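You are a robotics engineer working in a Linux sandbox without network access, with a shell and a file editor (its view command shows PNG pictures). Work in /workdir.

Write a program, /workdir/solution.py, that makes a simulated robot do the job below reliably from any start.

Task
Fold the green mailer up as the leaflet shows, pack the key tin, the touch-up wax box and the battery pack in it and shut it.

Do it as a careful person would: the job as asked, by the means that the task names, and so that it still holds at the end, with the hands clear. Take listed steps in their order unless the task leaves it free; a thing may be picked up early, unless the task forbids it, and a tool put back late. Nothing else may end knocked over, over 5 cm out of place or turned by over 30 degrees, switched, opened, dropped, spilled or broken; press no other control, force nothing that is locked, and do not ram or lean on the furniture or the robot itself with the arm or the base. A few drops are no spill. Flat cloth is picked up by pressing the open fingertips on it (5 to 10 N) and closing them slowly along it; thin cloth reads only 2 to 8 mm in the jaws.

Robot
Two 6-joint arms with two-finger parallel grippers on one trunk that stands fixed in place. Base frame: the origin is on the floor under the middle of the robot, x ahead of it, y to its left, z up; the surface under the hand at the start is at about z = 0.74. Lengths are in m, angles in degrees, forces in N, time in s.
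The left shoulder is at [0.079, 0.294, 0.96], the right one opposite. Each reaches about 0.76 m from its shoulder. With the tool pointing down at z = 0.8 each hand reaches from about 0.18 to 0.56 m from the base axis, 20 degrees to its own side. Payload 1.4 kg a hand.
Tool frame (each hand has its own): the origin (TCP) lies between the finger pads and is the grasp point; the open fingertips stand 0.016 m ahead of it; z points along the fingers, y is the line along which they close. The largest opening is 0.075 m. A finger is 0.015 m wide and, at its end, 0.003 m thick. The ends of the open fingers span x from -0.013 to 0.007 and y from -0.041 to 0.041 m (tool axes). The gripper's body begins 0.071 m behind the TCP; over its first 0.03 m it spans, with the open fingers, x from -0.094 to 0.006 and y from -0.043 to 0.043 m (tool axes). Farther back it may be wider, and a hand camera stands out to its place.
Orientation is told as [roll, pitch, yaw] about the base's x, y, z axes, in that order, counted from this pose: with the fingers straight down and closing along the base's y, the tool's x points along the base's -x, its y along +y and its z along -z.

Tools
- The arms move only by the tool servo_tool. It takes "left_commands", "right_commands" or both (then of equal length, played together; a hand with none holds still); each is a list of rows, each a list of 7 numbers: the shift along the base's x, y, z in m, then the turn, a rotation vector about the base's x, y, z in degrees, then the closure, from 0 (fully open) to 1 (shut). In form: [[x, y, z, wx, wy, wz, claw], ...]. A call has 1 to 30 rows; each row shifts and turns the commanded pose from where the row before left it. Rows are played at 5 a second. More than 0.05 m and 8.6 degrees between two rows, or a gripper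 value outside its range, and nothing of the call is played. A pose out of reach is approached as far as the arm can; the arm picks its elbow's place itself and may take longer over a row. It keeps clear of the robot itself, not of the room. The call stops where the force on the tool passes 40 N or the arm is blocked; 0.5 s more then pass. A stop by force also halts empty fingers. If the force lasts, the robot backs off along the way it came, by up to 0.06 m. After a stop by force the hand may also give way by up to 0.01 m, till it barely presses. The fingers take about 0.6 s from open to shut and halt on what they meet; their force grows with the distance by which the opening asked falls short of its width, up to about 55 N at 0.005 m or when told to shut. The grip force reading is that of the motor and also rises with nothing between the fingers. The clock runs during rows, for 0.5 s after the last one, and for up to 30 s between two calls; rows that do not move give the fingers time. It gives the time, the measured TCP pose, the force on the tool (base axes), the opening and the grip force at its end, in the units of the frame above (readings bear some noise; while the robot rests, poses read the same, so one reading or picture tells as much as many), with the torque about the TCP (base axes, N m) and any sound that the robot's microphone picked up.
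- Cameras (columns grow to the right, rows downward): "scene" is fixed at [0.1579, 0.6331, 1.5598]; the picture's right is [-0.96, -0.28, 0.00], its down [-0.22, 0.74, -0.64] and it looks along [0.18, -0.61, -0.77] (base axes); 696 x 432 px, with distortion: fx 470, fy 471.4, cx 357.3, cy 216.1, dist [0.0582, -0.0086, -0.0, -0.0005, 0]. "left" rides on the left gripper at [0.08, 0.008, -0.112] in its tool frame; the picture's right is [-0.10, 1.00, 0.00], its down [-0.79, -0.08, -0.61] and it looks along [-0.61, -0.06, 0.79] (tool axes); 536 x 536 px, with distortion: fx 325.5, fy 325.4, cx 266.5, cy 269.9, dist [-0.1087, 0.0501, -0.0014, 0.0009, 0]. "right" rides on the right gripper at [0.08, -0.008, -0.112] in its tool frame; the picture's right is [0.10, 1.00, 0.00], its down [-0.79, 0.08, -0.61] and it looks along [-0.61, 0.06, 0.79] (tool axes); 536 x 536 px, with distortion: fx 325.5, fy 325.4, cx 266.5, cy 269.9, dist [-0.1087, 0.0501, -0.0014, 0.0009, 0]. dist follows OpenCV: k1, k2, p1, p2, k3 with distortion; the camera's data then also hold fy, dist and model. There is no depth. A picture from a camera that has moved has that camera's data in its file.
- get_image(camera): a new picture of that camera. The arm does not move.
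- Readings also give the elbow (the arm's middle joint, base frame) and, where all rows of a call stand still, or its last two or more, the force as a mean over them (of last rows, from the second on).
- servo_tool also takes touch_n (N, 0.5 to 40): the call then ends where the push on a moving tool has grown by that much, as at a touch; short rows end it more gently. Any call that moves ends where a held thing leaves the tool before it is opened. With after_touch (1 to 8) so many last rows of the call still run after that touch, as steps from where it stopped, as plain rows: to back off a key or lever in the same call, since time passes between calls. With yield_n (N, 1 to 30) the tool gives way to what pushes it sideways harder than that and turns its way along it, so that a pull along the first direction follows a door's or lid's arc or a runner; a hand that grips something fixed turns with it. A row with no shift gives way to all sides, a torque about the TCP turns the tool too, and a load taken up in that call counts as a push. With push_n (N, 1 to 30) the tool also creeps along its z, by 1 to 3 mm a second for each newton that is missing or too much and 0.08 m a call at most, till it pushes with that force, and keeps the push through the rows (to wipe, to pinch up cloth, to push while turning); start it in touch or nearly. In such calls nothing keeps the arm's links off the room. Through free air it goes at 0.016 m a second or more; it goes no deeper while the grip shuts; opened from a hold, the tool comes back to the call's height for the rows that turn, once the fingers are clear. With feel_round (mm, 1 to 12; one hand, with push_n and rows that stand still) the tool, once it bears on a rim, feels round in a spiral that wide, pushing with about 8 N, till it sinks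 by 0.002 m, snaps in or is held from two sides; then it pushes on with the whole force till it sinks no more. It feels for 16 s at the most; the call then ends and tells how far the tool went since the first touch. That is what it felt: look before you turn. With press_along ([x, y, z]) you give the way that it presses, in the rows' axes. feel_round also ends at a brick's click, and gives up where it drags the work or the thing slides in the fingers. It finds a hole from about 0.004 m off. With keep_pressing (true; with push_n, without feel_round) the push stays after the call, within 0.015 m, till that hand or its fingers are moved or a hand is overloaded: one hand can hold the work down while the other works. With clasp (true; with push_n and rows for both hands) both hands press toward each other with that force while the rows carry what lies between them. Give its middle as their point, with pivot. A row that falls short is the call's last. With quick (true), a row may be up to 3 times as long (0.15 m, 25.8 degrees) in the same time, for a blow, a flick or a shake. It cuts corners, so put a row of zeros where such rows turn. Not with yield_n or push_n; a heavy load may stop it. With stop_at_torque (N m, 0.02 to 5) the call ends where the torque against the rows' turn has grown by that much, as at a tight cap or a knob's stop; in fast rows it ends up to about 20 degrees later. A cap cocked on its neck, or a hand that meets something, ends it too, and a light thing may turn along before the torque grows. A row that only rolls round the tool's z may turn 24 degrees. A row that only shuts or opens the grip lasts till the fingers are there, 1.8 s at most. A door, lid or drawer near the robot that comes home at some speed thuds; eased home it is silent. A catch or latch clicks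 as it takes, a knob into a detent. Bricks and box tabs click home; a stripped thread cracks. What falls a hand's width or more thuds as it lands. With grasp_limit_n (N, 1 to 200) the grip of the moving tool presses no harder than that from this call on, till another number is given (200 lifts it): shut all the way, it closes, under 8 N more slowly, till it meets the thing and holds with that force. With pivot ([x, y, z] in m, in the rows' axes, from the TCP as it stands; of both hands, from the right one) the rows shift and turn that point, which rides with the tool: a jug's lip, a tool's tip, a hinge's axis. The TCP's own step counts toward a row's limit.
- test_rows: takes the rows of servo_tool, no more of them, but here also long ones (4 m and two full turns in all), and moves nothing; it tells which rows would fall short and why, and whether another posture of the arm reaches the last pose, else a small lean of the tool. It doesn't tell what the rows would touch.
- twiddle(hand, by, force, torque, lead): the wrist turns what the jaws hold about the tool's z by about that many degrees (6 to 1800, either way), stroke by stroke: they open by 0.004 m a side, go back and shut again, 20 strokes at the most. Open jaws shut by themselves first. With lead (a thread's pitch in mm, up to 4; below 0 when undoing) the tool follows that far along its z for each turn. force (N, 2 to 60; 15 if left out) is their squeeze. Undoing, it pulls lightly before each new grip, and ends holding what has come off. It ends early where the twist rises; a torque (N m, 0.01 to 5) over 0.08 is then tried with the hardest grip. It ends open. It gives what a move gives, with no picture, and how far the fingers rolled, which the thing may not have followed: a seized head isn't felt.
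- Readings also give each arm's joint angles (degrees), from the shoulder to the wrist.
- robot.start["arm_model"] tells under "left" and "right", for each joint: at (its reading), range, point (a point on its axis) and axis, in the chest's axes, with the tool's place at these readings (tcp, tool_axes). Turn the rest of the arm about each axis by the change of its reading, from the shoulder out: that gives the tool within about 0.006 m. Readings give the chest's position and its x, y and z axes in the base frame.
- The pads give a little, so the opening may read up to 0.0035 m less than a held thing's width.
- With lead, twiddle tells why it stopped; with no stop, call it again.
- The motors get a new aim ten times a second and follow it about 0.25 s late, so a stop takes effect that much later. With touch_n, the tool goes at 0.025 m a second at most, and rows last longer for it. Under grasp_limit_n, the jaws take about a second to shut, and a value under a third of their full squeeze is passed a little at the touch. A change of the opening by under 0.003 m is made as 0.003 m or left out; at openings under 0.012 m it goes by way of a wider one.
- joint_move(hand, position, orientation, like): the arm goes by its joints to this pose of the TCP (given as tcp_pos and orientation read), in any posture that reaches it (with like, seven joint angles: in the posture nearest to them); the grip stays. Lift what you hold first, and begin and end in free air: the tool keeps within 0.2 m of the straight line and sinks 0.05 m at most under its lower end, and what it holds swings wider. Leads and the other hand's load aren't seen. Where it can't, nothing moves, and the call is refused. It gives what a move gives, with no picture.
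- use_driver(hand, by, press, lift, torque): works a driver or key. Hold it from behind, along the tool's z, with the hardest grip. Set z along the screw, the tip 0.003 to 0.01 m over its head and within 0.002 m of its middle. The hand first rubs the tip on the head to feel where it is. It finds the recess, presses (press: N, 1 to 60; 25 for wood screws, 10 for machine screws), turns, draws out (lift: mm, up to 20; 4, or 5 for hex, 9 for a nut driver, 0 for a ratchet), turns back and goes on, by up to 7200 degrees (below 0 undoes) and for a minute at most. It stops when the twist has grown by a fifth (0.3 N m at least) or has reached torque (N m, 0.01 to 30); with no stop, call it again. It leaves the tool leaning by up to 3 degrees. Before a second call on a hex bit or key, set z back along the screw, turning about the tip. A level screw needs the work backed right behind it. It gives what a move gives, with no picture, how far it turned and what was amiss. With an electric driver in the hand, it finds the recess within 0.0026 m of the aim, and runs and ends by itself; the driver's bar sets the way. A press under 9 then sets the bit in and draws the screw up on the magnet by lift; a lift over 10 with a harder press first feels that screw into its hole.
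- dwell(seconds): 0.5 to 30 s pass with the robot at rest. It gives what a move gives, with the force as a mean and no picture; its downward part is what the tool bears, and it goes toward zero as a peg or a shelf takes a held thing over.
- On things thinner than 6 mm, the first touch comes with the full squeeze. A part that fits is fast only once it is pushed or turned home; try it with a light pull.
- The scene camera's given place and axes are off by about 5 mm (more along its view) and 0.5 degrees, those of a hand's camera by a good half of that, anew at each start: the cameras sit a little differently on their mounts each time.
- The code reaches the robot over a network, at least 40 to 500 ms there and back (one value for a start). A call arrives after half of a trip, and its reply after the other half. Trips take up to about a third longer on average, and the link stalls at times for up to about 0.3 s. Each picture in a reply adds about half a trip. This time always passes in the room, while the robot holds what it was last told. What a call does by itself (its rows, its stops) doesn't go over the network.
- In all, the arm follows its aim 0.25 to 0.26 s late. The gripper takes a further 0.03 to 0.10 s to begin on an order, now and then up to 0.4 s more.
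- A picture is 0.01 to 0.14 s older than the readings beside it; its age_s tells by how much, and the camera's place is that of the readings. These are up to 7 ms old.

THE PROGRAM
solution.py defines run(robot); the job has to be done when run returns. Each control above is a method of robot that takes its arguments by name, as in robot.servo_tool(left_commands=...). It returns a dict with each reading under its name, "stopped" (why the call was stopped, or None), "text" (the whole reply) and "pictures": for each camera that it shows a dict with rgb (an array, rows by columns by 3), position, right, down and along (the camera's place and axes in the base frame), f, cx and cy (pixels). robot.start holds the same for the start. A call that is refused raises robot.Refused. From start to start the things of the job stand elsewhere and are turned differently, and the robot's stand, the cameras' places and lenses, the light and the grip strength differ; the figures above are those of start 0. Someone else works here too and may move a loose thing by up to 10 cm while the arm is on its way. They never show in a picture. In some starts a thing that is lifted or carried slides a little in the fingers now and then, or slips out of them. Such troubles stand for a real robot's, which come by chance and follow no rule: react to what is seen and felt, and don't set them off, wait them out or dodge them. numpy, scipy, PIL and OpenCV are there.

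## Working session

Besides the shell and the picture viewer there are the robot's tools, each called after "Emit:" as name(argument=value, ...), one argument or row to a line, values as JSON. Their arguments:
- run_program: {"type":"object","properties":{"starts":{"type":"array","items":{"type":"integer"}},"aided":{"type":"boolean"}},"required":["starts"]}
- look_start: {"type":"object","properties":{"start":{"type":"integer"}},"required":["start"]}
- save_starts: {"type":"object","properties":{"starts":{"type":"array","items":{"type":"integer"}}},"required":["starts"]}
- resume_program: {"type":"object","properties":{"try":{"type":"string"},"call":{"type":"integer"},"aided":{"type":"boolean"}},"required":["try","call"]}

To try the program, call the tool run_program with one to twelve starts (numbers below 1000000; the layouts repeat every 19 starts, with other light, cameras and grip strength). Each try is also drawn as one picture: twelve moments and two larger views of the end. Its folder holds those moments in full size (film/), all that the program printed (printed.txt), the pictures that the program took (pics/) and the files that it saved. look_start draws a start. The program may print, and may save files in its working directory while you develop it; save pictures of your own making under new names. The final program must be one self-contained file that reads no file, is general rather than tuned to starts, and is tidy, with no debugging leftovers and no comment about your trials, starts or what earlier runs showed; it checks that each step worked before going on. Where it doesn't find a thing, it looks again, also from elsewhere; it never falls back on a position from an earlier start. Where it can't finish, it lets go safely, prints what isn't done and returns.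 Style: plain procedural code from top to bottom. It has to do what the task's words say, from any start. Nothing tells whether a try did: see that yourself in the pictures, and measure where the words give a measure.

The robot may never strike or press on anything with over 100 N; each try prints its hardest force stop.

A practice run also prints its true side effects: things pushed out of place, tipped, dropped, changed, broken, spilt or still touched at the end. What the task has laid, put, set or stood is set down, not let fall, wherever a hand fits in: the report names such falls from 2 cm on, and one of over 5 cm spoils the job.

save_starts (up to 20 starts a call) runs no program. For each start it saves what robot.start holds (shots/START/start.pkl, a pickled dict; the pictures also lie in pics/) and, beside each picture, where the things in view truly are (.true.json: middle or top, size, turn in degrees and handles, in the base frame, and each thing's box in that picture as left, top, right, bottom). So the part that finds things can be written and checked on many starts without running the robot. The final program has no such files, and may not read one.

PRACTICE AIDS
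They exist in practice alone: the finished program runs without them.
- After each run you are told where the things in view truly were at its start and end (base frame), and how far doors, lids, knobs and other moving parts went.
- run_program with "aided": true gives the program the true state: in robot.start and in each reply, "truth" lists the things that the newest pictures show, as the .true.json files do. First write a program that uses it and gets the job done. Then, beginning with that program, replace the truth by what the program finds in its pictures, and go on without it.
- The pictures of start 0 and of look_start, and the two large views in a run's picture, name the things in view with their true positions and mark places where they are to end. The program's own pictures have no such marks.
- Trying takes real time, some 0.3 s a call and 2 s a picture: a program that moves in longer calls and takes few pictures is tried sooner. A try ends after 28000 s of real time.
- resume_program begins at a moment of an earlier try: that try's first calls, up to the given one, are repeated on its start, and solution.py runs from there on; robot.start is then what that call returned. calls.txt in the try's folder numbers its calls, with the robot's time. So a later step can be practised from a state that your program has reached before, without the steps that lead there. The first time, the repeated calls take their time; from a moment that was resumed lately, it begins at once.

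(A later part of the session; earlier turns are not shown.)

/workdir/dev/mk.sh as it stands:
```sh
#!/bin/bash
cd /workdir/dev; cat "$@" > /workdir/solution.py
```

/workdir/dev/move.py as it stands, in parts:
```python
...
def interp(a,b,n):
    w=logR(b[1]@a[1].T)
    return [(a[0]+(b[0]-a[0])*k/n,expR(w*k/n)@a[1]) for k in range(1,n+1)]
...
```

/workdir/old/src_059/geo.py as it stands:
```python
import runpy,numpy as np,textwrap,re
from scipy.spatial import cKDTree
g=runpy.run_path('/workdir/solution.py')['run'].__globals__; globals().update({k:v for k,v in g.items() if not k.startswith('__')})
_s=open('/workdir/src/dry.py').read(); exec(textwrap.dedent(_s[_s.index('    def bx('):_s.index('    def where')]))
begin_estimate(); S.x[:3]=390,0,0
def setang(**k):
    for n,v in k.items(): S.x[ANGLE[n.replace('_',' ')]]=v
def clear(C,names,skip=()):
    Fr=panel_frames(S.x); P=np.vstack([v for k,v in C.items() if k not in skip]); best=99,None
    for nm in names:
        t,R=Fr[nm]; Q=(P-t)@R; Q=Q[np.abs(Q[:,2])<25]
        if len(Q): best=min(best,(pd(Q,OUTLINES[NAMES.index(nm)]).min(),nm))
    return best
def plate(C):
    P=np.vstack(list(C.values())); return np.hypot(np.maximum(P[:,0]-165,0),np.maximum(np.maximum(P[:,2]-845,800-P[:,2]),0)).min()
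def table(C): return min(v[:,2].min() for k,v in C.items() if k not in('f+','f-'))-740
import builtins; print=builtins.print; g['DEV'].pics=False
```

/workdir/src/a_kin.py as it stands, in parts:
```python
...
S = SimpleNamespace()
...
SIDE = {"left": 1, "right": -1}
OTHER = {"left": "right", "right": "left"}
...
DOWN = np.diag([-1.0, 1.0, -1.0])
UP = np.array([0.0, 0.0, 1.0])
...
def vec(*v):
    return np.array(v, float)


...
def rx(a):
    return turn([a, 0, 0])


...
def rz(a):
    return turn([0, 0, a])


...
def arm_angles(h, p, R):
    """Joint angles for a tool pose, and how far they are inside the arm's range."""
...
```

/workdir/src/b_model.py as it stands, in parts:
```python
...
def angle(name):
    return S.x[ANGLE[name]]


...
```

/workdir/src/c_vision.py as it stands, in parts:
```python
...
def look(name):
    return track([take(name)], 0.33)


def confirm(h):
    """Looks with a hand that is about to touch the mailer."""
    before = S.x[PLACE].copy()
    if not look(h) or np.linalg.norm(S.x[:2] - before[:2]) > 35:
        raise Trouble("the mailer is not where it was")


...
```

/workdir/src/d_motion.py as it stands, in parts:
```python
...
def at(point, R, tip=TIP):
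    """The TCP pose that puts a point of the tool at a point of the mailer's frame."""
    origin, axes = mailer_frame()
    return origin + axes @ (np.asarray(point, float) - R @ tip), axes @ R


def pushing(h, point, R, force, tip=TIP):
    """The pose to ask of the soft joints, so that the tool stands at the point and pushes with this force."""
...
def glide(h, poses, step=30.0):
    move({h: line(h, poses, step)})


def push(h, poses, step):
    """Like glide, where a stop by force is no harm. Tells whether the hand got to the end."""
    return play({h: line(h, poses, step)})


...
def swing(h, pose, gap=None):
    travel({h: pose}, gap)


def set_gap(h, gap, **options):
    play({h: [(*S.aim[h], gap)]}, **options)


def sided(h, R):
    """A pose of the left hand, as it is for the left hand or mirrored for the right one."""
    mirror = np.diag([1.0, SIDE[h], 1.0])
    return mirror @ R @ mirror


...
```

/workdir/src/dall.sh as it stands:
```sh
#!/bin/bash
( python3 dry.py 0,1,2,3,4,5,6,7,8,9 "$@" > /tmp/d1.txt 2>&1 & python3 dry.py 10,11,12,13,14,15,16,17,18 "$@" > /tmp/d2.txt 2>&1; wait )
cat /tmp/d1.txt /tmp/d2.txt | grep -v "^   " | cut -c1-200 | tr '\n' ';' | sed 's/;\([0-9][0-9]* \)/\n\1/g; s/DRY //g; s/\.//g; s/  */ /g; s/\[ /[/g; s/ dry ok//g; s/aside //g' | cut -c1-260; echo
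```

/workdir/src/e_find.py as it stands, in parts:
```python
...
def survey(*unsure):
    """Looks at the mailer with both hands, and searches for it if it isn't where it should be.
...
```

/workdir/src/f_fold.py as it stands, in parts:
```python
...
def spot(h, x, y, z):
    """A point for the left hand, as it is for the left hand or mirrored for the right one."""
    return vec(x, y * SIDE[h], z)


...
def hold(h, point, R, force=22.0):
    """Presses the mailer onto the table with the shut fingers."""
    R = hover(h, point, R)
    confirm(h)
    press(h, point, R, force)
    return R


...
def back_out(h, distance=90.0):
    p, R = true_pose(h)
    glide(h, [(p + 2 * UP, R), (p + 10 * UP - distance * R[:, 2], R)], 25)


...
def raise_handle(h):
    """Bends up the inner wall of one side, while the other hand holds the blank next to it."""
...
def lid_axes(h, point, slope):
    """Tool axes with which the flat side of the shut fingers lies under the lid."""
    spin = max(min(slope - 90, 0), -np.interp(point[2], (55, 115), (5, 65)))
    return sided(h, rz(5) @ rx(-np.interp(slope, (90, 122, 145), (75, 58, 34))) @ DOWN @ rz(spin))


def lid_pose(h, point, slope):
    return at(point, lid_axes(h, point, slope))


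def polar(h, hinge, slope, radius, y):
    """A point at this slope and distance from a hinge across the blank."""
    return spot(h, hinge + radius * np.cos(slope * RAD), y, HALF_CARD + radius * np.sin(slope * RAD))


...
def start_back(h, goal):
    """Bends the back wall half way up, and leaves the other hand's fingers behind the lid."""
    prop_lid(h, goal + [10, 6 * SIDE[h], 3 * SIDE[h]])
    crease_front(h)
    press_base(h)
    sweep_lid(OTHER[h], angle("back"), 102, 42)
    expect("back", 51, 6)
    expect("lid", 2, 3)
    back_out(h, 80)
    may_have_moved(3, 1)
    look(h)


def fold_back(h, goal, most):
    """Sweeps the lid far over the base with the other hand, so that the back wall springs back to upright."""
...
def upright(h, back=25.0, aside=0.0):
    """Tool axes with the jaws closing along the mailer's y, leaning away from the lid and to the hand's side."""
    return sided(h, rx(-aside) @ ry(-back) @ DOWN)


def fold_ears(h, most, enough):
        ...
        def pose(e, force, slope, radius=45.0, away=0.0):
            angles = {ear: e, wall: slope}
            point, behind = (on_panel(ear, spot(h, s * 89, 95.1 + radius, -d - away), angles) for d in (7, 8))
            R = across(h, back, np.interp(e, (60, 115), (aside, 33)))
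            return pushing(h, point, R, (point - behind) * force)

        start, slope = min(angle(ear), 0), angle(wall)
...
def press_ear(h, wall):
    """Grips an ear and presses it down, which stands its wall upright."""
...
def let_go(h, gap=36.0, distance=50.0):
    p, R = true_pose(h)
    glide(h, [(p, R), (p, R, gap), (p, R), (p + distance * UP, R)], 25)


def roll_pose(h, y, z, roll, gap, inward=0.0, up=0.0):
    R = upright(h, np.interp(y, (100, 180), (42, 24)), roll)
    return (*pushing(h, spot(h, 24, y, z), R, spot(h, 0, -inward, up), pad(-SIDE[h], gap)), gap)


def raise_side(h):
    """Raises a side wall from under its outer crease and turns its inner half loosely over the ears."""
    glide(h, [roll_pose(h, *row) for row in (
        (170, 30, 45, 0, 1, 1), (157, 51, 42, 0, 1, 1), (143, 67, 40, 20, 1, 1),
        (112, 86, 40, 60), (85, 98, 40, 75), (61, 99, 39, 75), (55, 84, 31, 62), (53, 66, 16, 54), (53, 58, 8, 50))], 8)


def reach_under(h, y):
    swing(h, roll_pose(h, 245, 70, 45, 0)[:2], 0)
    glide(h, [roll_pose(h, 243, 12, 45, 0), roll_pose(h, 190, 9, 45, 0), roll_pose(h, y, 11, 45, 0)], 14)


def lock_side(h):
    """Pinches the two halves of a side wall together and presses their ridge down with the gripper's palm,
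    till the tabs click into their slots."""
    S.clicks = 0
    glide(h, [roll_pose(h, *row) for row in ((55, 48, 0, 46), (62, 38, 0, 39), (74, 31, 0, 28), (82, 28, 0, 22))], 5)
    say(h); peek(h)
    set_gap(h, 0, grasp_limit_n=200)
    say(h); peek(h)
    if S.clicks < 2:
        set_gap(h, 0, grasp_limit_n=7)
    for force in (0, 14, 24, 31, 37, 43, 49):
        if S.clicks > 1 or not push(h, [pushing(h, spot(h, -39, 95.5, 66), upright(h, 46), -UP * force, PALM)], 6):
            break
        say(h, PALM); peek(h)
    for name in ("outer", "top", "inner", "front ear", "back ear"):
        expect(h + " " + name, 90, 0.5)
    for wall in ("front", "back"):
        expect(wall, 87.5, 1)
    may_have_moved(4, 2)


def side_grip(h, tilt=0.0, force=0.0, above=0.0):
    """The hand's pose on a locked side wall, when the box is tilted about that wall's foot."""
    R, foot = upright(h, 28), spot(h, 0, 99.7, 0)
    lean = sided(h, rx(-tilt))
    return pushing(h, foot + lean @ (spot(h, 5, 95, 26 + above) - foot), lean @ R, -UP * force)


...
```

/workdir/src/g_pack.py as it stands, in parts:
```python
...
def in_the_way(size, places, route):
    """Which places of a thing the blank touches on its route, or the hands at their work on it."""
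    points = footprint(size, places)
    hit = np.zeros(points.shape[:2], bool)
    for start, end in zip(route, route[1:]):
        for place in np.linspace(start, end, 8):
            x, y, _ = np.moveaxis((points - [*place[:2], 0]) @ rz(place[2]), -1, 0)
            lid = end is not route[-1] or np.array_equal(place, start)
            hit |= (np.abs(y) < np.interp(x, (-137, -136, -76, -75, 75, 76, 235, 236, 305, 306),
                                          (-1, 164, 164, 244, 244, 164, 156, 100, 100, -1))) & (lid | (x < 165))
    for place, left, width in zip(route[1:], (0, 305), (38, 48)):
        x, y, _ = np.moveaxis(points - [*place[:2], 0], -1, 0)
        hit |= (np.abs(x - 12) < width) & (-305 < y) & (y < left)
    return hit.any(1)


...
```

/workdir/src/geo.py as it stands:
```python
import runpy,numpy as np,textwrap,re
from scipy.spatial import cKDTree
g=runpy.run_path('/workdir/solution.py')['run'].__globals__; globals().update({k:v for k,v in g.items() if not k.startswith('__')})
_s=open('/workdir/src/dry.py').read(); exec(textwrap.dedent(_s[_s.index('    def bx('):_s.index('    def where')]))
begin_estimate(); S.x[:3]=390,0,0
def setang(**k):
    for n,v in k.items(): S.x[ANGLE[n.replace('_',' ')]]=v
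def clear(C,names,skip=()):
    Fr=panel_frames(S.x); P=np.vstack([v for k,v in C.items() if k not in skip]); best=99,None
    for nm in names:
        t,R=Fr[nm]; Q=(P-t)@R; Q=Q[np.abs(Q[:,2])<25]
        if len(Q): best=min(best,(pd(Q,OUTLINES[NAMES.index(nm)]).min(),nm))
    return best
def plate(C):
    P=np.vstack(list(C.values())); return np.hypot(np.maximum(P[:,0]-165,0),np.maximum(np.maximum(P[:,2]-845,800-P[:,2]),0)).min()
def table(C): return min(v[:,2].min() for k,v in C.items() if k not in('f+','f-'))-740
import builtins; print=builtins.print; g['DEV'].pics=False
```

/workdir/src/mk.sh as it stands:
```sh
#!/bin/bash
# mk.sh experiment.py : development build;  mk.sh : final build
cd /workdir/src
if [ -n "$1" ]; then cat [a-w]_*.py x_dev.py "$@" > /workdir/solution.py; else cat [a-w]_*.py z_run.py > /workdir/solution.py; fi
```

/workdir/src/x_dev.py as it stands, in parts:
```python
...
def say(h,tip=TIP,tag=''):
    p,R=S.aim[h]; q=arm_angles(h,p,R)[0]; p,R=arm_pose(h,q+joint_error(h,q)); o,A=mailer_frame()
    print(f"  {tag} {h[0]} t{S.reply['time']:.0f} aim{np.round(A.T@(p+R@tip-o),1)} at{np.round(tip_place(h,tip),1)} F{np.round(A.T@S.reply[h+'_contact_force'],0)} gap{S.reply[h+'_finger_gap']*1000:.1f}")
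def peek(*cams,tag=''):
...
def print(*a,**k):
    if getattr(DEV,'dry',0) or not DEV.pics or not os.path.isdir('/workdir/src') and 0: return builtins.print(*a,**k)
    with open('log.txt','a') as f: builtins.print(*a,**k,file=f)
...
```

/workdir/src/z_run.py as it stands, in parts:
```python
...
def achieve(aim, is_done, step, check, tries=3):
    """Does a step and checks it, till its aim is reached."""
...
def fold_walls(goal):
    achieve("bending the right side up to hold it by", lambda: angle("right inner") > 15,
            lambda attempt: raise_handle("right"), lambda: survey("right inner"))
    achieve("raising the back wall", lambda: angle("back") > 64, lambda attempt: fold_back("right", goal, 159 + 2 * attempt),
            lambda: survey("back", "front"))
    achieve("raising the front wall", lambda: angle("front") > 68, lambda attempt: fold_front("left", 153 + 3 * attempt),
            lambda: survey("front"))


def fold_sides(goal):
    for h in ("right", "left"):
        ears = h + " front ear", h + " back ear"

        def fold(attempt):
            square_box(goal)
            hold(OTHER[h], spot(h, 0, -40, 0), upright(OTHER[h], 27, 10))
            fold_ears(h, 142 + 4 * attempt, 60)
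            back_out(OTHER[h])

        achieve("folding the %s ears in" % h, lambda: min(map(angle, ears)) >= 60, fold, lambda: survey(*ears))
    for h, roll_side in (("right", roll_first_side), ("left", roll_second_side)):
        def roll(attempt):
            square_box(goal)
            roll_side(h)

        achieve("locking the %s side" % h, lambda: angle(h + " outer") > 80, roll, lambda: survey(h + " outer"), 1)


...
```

```bash
cd /workdir/src; SOFT=1 python3 dry.py 6,14,9,1 2>&1 | grep -v DRY | cut -c1-420; cat > /tmp/q.py <<'EOF'
from geo import *
for x,y,yaw in ((390,20,0),(390,50,0),(410,20,0),(390,0,0),(390,50,10),(390,50,-10)):
    S.x[:3]=x,y,yaw; o='left'; print((x,y,yaw))
    for nm,p in (('a',lid_pose(o, spot(o, 140, 182, 100), 90)),('b',lid_pose(o,spot(o,142,175,72),28)),('c',lid_pose(o,spot(o,148,68,72),28)),('d',lid_pose(o,spot(o,128,68,140),28)),('e',lid_pose(o, polar(o, -59, 84, 235, 68), 94)),('f',at(polar(o, 59, 62, 135, 195), lid_axes(o, 110 * UP, 90)))):
        q,s=arm_angles(o,*p); print('  ',nm,q.round(),round(s))
EOF
cp /tmp/q.py q_tmp.py; python3 q_tmp.py | head -28; rm q_tmp.py
```

```text
6 dry ok 511 243
   start_back>prop_lid[swing(o, lid_pose(o, spot(o, 140, ] l range:-11
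   start_back>prop_lid[glide(o, [lid_pose(o, spot(o, x, y] l range:-9
   <lambda>>fold_back[glide(o, [at(polar(o, 59, 62, 135,] l range:-18
   <lambda>>fold_back[swing(o, far_pose(o))] l range:-16
14 dry ok 542 259
   start_back>prop_lid[swing(o, lid_pose(o, spot(o, 140, ] l range:-15
   start_back>prop_lid[glide(o, [lid_pose(o, spot(o, x, y] l range:-13
   <lambda>>fold_back[glide(o, [at(polar(o, 59, 62, 135,] l range:-22
   <lambda>>fold_back[swing(o, far_pose(o))] l range:-19
9 dry ok 515 242
   start_back>prop_lid[swing(o, lid_pose(o, spot(o, 140, ] l range:-6
   start_back>prop_lid[glide(o, [lid_pose(o, spot(o, x, y] l range:-5
   <lambda>>fold_back[glide(o, [at(polar(o, 59, 62, 135,] l range:-14
   <lambda>>fold_back[swing(o, far_pose(o))] l range:-12
1 dry ok 560 267
   start_back>prop_lid[swing(o, lid_pose(o, spot(o, 140, ] l range:-6
   start_back>prop_lid[glide(o, [lid_pose(o, spot(o, x, y] l range:-4
   <lambda>>fold_back[glide(o, [at(polar(o, 59, 62, 135,] l range:-13
   <lambda>>fold_back[swing(o, far_pose(o))] l range:-12
   REACH {'fold_walls>achieve><lambda>>fold_back>start_back>prop_lid>travel>free_way l': -36, 'fold_walls>achieve><lambda>>fold_back>start_back>prop_lid l': -34, 'fold_walls>achieve><lambda>>fold_back l': -28}
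   REACH {'fold_walls>achieve><lambda>>fold_back>start_back>prop_lid>travel>free_way l': -22, 'fold_walls>achieve><lambda>>fold_back>start_back>prop_lid l': -21, 'fold_walls>achieve><lambda>>fold_back l': -15}
   REACH {'fold_walls>achieve><lambda>>fold_back>start_back>prop_lid>travel>free_way l': -51, 'fold_walls>achieve><lambda>>fold_back>start_back>prop_lid l': -50, 'fold_walls>achieve><lambda>>fold_back l': -42}
   REACH {'fold_walls>achieve><lambda>>fold_back>start_back>prop_lid>travel>free_way l': -35, 'fold_walls>achieve><lambda>>fold_back>start_back>prop_lid l': -34, 'fold_walls>achieve><lambda>>fold_back l': -27}
(390, 20, 0)
   a [ -9.  78.  38.  79.  16. -16.] 7
   b [-9. 83. 39. 72. 15.  7.] 9
   c [ 3. 68. 72. 12. 17. 51.] 15
   d [ 3. 54. 89.  9. 17. 91.] 15
   e [  6.  11. 123.  14.  20.  34.] 18
   f [-11.  73.  45.  84.  16. -22.] 4
(390, 50, 0)
   a [-13.  91.  14. 102.  17. -27.] -14
   b [-12.  95.  14.  96.  17.  -4.] -10
   c [-0. 70. 66. 26. 16. 40.] 14
   d [-1. 56. 84. 24. 16. 78.] 14
   e [  1.  13. 119.  30.  18.  19.] 16
   f [-14.  86.  20. 106.  18. -33.] -18
(410, 20, 0)
   a [ -9.  90.  14.  90.  15. -15.] -11
   b [-9. 95. 14. 85. 15.  8.] -9
   c [ 3. 73. 62. 18. 17. 51.] 15
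   d [ 3. 58. 81. 14. 17. 90.] 15
   e [  6.  15. 118.  16.  20.  33.] 18
   f [-11.  85.  20.  95.  16. -21.] -7
(390, 0, 0)
   a [-7. 73. 49. 66. 15. -8.] 13
   b [-7. 77. 50. 59. 15. 16.] 13
   c [ 6. 68. 74.  4. 18. 58.] 16
   d [ 6. 54. 91.  1. 18. 98.] 16
   e [ 10.  10. 125.   5.  22.  41.] 20
   f [ -9.  68.  54.  72.  15. -14.] 13
```

```bash
cd /workdir/src; python3 - <<'EOF'
def sub(f,a,b):
    s=open(f).read(); assert s.count(a)==1,(f,a,s.count(a)); open(f,'w').write(s.replace(a,b))
sub('z_run.py','''    achieve("bending the right side up to hold it by", lambda: angle("right inner") > 15,
            lambda attempt: raise_handle("right"), lambda: survey("right inner"))
''','''    for h in ("right", "left"):
        achieve("bending the %s side's end up" % h, lambda: angle(h + " inner") > 18, lambda attempt: raise_handle(h),
                lambda: survey(h + " inner"), 4)
''')
sub('z_run.py','fold_back("right", goal','fold_back("left", goal')
sub('g_pack.py','''    for place, left, width in zip(route[1:], (0, 305), (38, 48)):
        x, y, _ = np.moveaxis(points - [*place[:2], 0], -1, 0)
        hit |= (np.abs(x - 12) < width) & (-305 < y) & (y < left)''','''    for place, width in zip(route[1:], (38, 48)):
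        x, y, _ = np.moveaxis(points - [*place[:2], 0], -1, 0)
        hit |= (np.abs(x - 12) < width) & (np.abs(y) < 305)''')
s=open('f_fold.py').read(); a=s.index('def side_grip(')
s=s[:a]+'''def side_grip(h, force=0.0, above=0.0):
    return pushing(h, spot(h, 5, 95, 26 + above), upright(h, 28), -UP * force)


def hold_side(h):
    """Grips a locked side wall and presses it down."""
    swing(h, side_grip(h, above=80), 40)
    confirm(h)
    glide(h, [side_grip(h, above=55), side_grip(h)], 20)
    set_gap(h, 0, grasp_limit_n=40)
    glide(h, [side_grip(h, force) for force in (6, 14)], 10)


def roll_side(h):
    """Rolls a side wall over its ears and locks it. For the first side the other hand stands the end walls
    upright by their other ears; for the second the first side does."""
    o = OTHER[h]
    first = angle(o + " outer") < 80
    if first:
        hold(o, spot(o, 0, 40, 0), upright(o, 25, 5))
    else:
        hold_side(o)
    raise_side(h)
    say(h); peek(h)
    if first:
        back_out(o, 100)
        press_ear(o, "front")
        let_go(o)
        press_ear(o, "back")
    lock_side(h)
    let_go(o, 36, 70)
    let_go(h, 36, 70)
'''
a=s.index('def raise_side('); b=s.index('def lock_side(')
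s=s[:a]+'''def raise_side(h):
    """Raises a side wall from under its outer crease and turns its inner half loosely over the ears."""
    swing(h, roll_pose(h, 245, 75, 45, 0)[:2], 0)
    look(h)
    glide(h, [roll_pose(h, y, z, 45, 0) for y, z in ((243, 12), (190, 9), (178, 11))], 14)
    glide(h, [roll_pose(h, *row) for row in (
        (170, 30, 45, 0, 1, 1), (157, 51, 42, 0, 1, 1), (143, 67, 40, 20, 1, 1),
        (112, 86, 40, 60), (85, 98, 40, 75), (61, 99, 39, 75), (55, 84, 31, 62), (53, 66, 16, 54), (53, 58, 8, 50))], 8)


'''+s[b:]
open('f_fold.py','w').write(s)
sub('z_run.py','''    for h, roll_side in (("right", roll_first_side), ("left", roll_second_side)):
''','''    for h in ("right", "left"):
''')
sub('f_fold.py','goal + [10, 6 * SIDE[h], 3 * SIDE[h]]','goal + [8, 6 * SIDE[h], 3 * SIDE[h]]')
EOF
./mk.sh z_run.py; ./dall.sh; cat /tmp/d1.txt /tmp/d2.txt | grep "^   " | cut -d']' -f1 | sort | uniq -c | sort -rn | head -20 | cut -c1-150; python3 dry.py 3 -c | cut -c1-220
```

```text
0 562 269;tou [475 -162 -1] [500 -215 0];bat [265 -217 80] [500 -155 0]
1 160 75;bat [559 -300 115] [570 -265 0];raising the back wall: a place is out of the right hand's reach;raising the back wall: a place is out of the right hand's reach;raising the back wall: a place is out of the right hand's reach;Not done: raising the back 
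2 539 262;key [283 321 159] [370 361 0];bat [311 -276 158] [480 -269 0]
3 565 269;tou [478 -200 99] [510 -225 0];key [537 262 -125] [540 265 0]
4 566 269;key [389 256 -6] [530 245 0];bat [558 -108 126] [590 -185 0]
5 566 269;key [561 175 -81] [560 225 0];tou [254 -253 150] [480 -305 0]
6 534 253;key [649 240 -57] [590 239 0]
7 559 269;key [444 263 -27] [510 265 0];bat [281 -386 176] [360 -355 0]
8 561 269;key [437 300 98] [510 295 0];tou [473 -161 15] [520 -165 0]
9 537 252
10 561 269;key [493 276 50] [490 285 0];tou [393 -243 -107] [500 -285 0]
11 566 269;tou [592 -139 19] [580 -185 0];bat [508 -135 75] [500 -185 0]
12 172 83;key [425 297 59] [500 295 0];bat [340 -290 -138] [360 -305 0];raising the back wall: a place is out of the right hand's reach;raising the back wall: a place is out of the right hand's reach;raising the back wall: a place is out of the right hand's re
13 569 268;pull key [701 202 -72] [657 229 -72];pull key [657 229 -72] [612 256 -72];key [701 202 -72] [590 255 0]
14 563 269;bat [332 -146 -42] [520 -195 0];tou [583 -169 126] [420 -175 0]
15 144 66;raising the back wall: a place is out of the right hand's reach;raising the back wall: a place is out of the right hand's reach;raising the back wall: a place is out of the right hand's reach;Not done: raising the back wall, and what comes after it
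16 575 273;key [462 174 67] [510 225 0];pull tou [586 -296 82] [544 -265 82];tou [586 -296 82] [550 -265 0]
17 546 261;bat [334 -269 -168] [360 -285 0]
18 559 269;tou [470 -107 175] [510 -155 0];bat [427 -229 -115] [480 -225 0];

      9    start_back>prop_lid[swing(o, lid_pose(o, spot(o, 140, 
      9    start_back>prop_lid[glide(o, [lid_pose(o, spot(o, x, y
3 dry ok 565 269
DRY aside tou [ 478. -200.   99.] [ 510. -225.    0.]
DRY aside key [ 537.  262. -125.] [540. 265.   0.]
   raise_handle>pry[slide(h, path, R, tip)] l.body~r.f+:24 l.f-~r.body:24
   pry>ease_off[glide(h, [(p, R)] + [(p + mailer_f] l.body~r.f+:24 l.f-~r.body:24
   start_back>prop_lid[swing(o, lid_pose(o, spot(o, 140, ] r range:2
   start_back>prop_lid[glide(o, [lid_pose(o, spot(o, x, y] r range:3 r.body/table:20
   start_back>sweep_lid[done = push(h, [pose(a, crease_mom] r.body/Rwin:2
   start_back>sweep_lid[glide(h, [pose(a, 0.6 * crease_mom] r.body/Rwin:3
   fold_back>sweep_lid[done = push(h, [pose(a, crease_mom] r.body/Rwin:2
   fold_back>sweep_lid[glide(h, [pose(a, 0.6 * crease_mom] r.body/Rwin:2
   achieve>fold[hold(OTHER[h], spot(h, 0, -40, 0),] r.body/Rfe:8
   fold>fold_ears[glide(h, [pose(start, 0, slope, 75] r.cam/table:20 r.body/Rwin:1 l.cam/table:8 l.body/Lwin:7
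   fold>fold_ears[glide(h, [pose(e, np.interp(e - st] r.body/Rwin:4 l.cam/table:17
   roll_side>hover[swing(h, at(point + vec(-30, 0, 95] l.wrist~r.f+:32
   roll_side>back_out[glide(h, [(p + 2 * UP, R), (p + 10] l.wrist~r.wrist:18
   roll_side>let_go[glide(h, [(p, R), (p, R, gap), (p,] r.body/Rfe:5 r.body/Rout:2 r.body/Rtop:0 r.body/Rinn:3 l.body/Lfe:5 l.body/Lout:2 l.body/Ltop:0 l.body/Linn:3
   roll_side>lock_side[if S.clicks > 1 or not push(h, [pu] r.body/Rfe:3 l.body/Lfe:5
   fold_flap>hold_lid[glide(h, [lid_grip(h, 85), lid_gri] r.body/Rwin:7
   fold_flap>hold_lid[set_gap(h, 0, grasp_limit_n=200)] r.body/Rwin:7
   <lambda>>release_lid[glide(h, [(p, R), (p, R, gap), (p ] r.body/Rwin:7
   fold_flap>wrap[glide(h, [(*at(on_panel("lid", hin] l.body/flap:1
   fold_flap>wrap[set_gap(h, 8, grasp_limit_n=200)] l.body/flap:1
   fold_wings>hold_lid[glide(h, [lid_grip(h, 85), lid_gri] r.body/Rwin:7
   fold_wings>hold_lid[set_gap(h, 0, grasp_limit_n=200)] r.body/Rwin:7
   fold_wings>release_lid[glide(h, [(p, R), (p, R, gap), (p ] r.body/Rwin:7
   <lambda>>shut_lid[glide(o, [at(spot(o, x, 22, z), R)] l.body~r.body:25
   <lambda>>shut_lid[move({h: line(h, [lid_push(h, a, 7] l.body~r.body:23
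   shut_lid>ease_off[glide(h, [(p, R)] + [(p + mailer_f] l.body~r.body:24 l.body/flap:6
```

```bash
cd /workdir/src; python3 - <<'EOF'
def sub(f,a,b):
    s=open(f).read(); assert s.count(a)==1,(f,a,s.count(a)); open(f,'w').write(s.replace(a,b))
sub('f_fold.py','''    return sided(h, rz(5) @ rx(-np.interp(slope, (90, 122, 145), (75, 58, 34))) @ DOWN @ rz(spin))''','''    yaw, aside = np.interp(abs(point[1]), (90, 180), (5, 22)), np.interp(slope, (90, 122, 145), (75, 58, 34))
    return sided(h, rz(yaw) @ rx(-aside) @ DOWN @ rz(spin))''')
sub('f_fold.py','at(polar(o, 59, 62, 135, 195), lid_axes(o, 110 * UP, 90))','lid_pose(o, polar(o, 59, 62, 135, 195), 90)')
sub('f_fold.py','goal + [8, 6 * SIDE[h], 3 * SIDE[h]]','goal + [8, 6 * SIDE[h], 2 * SIDE[h]]')
EOF
./mk.sh z_run.py; ./dall.sh | cut -c1-60; cat /tmp/d1.txt /tmp/d2.txt | grep "^   " | cut -d']' -f1 | sort | uniq -c | sort -rn | head -20 | cut -c1-150; python3 dry.py 15 -c | cut -c1-220 | grep -i "prop\|back\|shift\|range"; for o in -60,30,-25 -50,-50,20 30,60,15 -70,0,0; do OFF=$o python3 dry.py 3 -c | grep -i "shift\|: a\|done" | cut -c1-200; done
```

```text
0 563 269;tou [475 -162 -1] [500 -215 0];bat [265 -217 80] [
1 583 277;bat [559 -300 115] [570 -265 0];pull tou [633 -272
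2 541 262;key [283 321 159] [370 361 0];bat [311 -276 158] [
3 566 269;tou [478 -200 99] [510 -225 0];key [537 262 -125] 
4 567 269;key [389 256 -6] [530 245 0];bat [558 -108 126] [5
5 567 269;key [561 175 -81] [560 225 0];tou [254 -253 150] [
6 535 253;key [649 240 -57] [590 239 0]
7 560 269;key [444 263 -27] [510 265 0];bat [281 -386 176] [
8 563 269;key [437 300 98] [510 295 0];tou [473 -161 15] [52
9 538 252
10 562 269;key [493 276 50] [490 285 0];tou [393 -243 -107] 
11 567 269;tou [592 -139 19] [580 -185 0];bat [508 -135 75] 
12 562 269;key [425 297 59] [500 295 0];bat [340 -290 -138] 
13 570 268;pull key [701 202 -72] [657 229 -72];pull key [65
14 564 269;bat [332 -146 -42] [520 -195 0];tou [583 -169 126
15 536 252
16 576 273;key [462 174 67] [510 225 0];pull tou [586 -296 8
17 547 261;bat [334 -269 -168] [360 -285 0]
18 560 269;tou [470 -107 175] [510 -155 0];bat [427 -229 -11

   start_back>prop_lid[glide(o, [lid_pose(o, spot(o, x, y] r.body/table:20
   start_back>sweep_lid[done = push(h, [pose(a, crease_mom] r.body/Rwin:2
   start_back>sweep_lid[glide(h, [pose(a, 0.6 * crease_mom] r.body/Rwin:3
   fold_back>sweep_lid[done = push(h, [pose(a, crease_mom] r.body/Rwin:2
   fold_back>sweep_lid[glide(h, [pose(a, 0.6 * crease_mom] r.body/Rwin:2
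   roll_side>back_out[glide(h, [(p + 2 * UP, R), (p + 10] l.wrist~r.wrist:22
   start_back>sweep_lid[done = push(h, [pose(a, crease_mom] r.body/Rwin:2
   fold_back>sweep_lid[done = push(h, [pose(a, crease_mom] r.body/Rwin:2
   start_back>sweep_lid[done = push(h, [pose(a, crease_mom] r.body/Rwin:2
   fold_back>sweep_lid[done = push(h, [pose(a, crease_mom] r.body/Rwin:2
   start_back>sweep_lid[done = push(h, [pose(a, crease_mom] r.body/Rwin:2
   fold_back>sweep_lid[done = push(h, [pose(a, crease_mom] r.body/Rwin:2
   start_back>sweep_lid[done = push(h, [pose(a, crease_mom] r.body/Rwin:2
   fold_back>sweep_lid[done = push(h, [pose(a, crease_mom] r.body/Rwin:2
```

```bash
cd /workdir/src; python3 - <<'EOF'
def sub(f,a,b):
    s=open(f).read(); assert s.count(a)==1,(f,a,s.count(a)); open(f,'w').write(s.replace(a,b))
sub('f_fold.py','''            return pushing(h, point, R, (point - behind) * force)
''','''            return pushing(h, vec(*point[:2], max(point[2], 29)), R, (point - behind) * force)
''')
sub('f_fold.py','''    if S.clicks < 2:
        set_gap(h, 0, grasp_limit_n=7)
    for force in (0, 14, 24, 31, 37, 43, 49):
        if S.clicks > 1 or not push(h,''','''    set_gap(h, 0, grasp_limit_n=7)
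    for force in (0, 14, 24, 31, 37, 43, 49):
        if (S.clicks > 1 and force > 24) or not push(h,''')
EOF
./mk.sh z_run.py; python3 dry.py 3 -c | grep "ears\|dry"| cut -c1-200
```

```text
3 dry ok 566 269
   fold>fold_ears[glide(h, [pose(start, 0, slope, 75] r.body/Rwin:4
   fold>fold_ears[glide(h, [pose(e, np.interp(e - st] r.body/Rwin:6 l.body/Lwin:5
```

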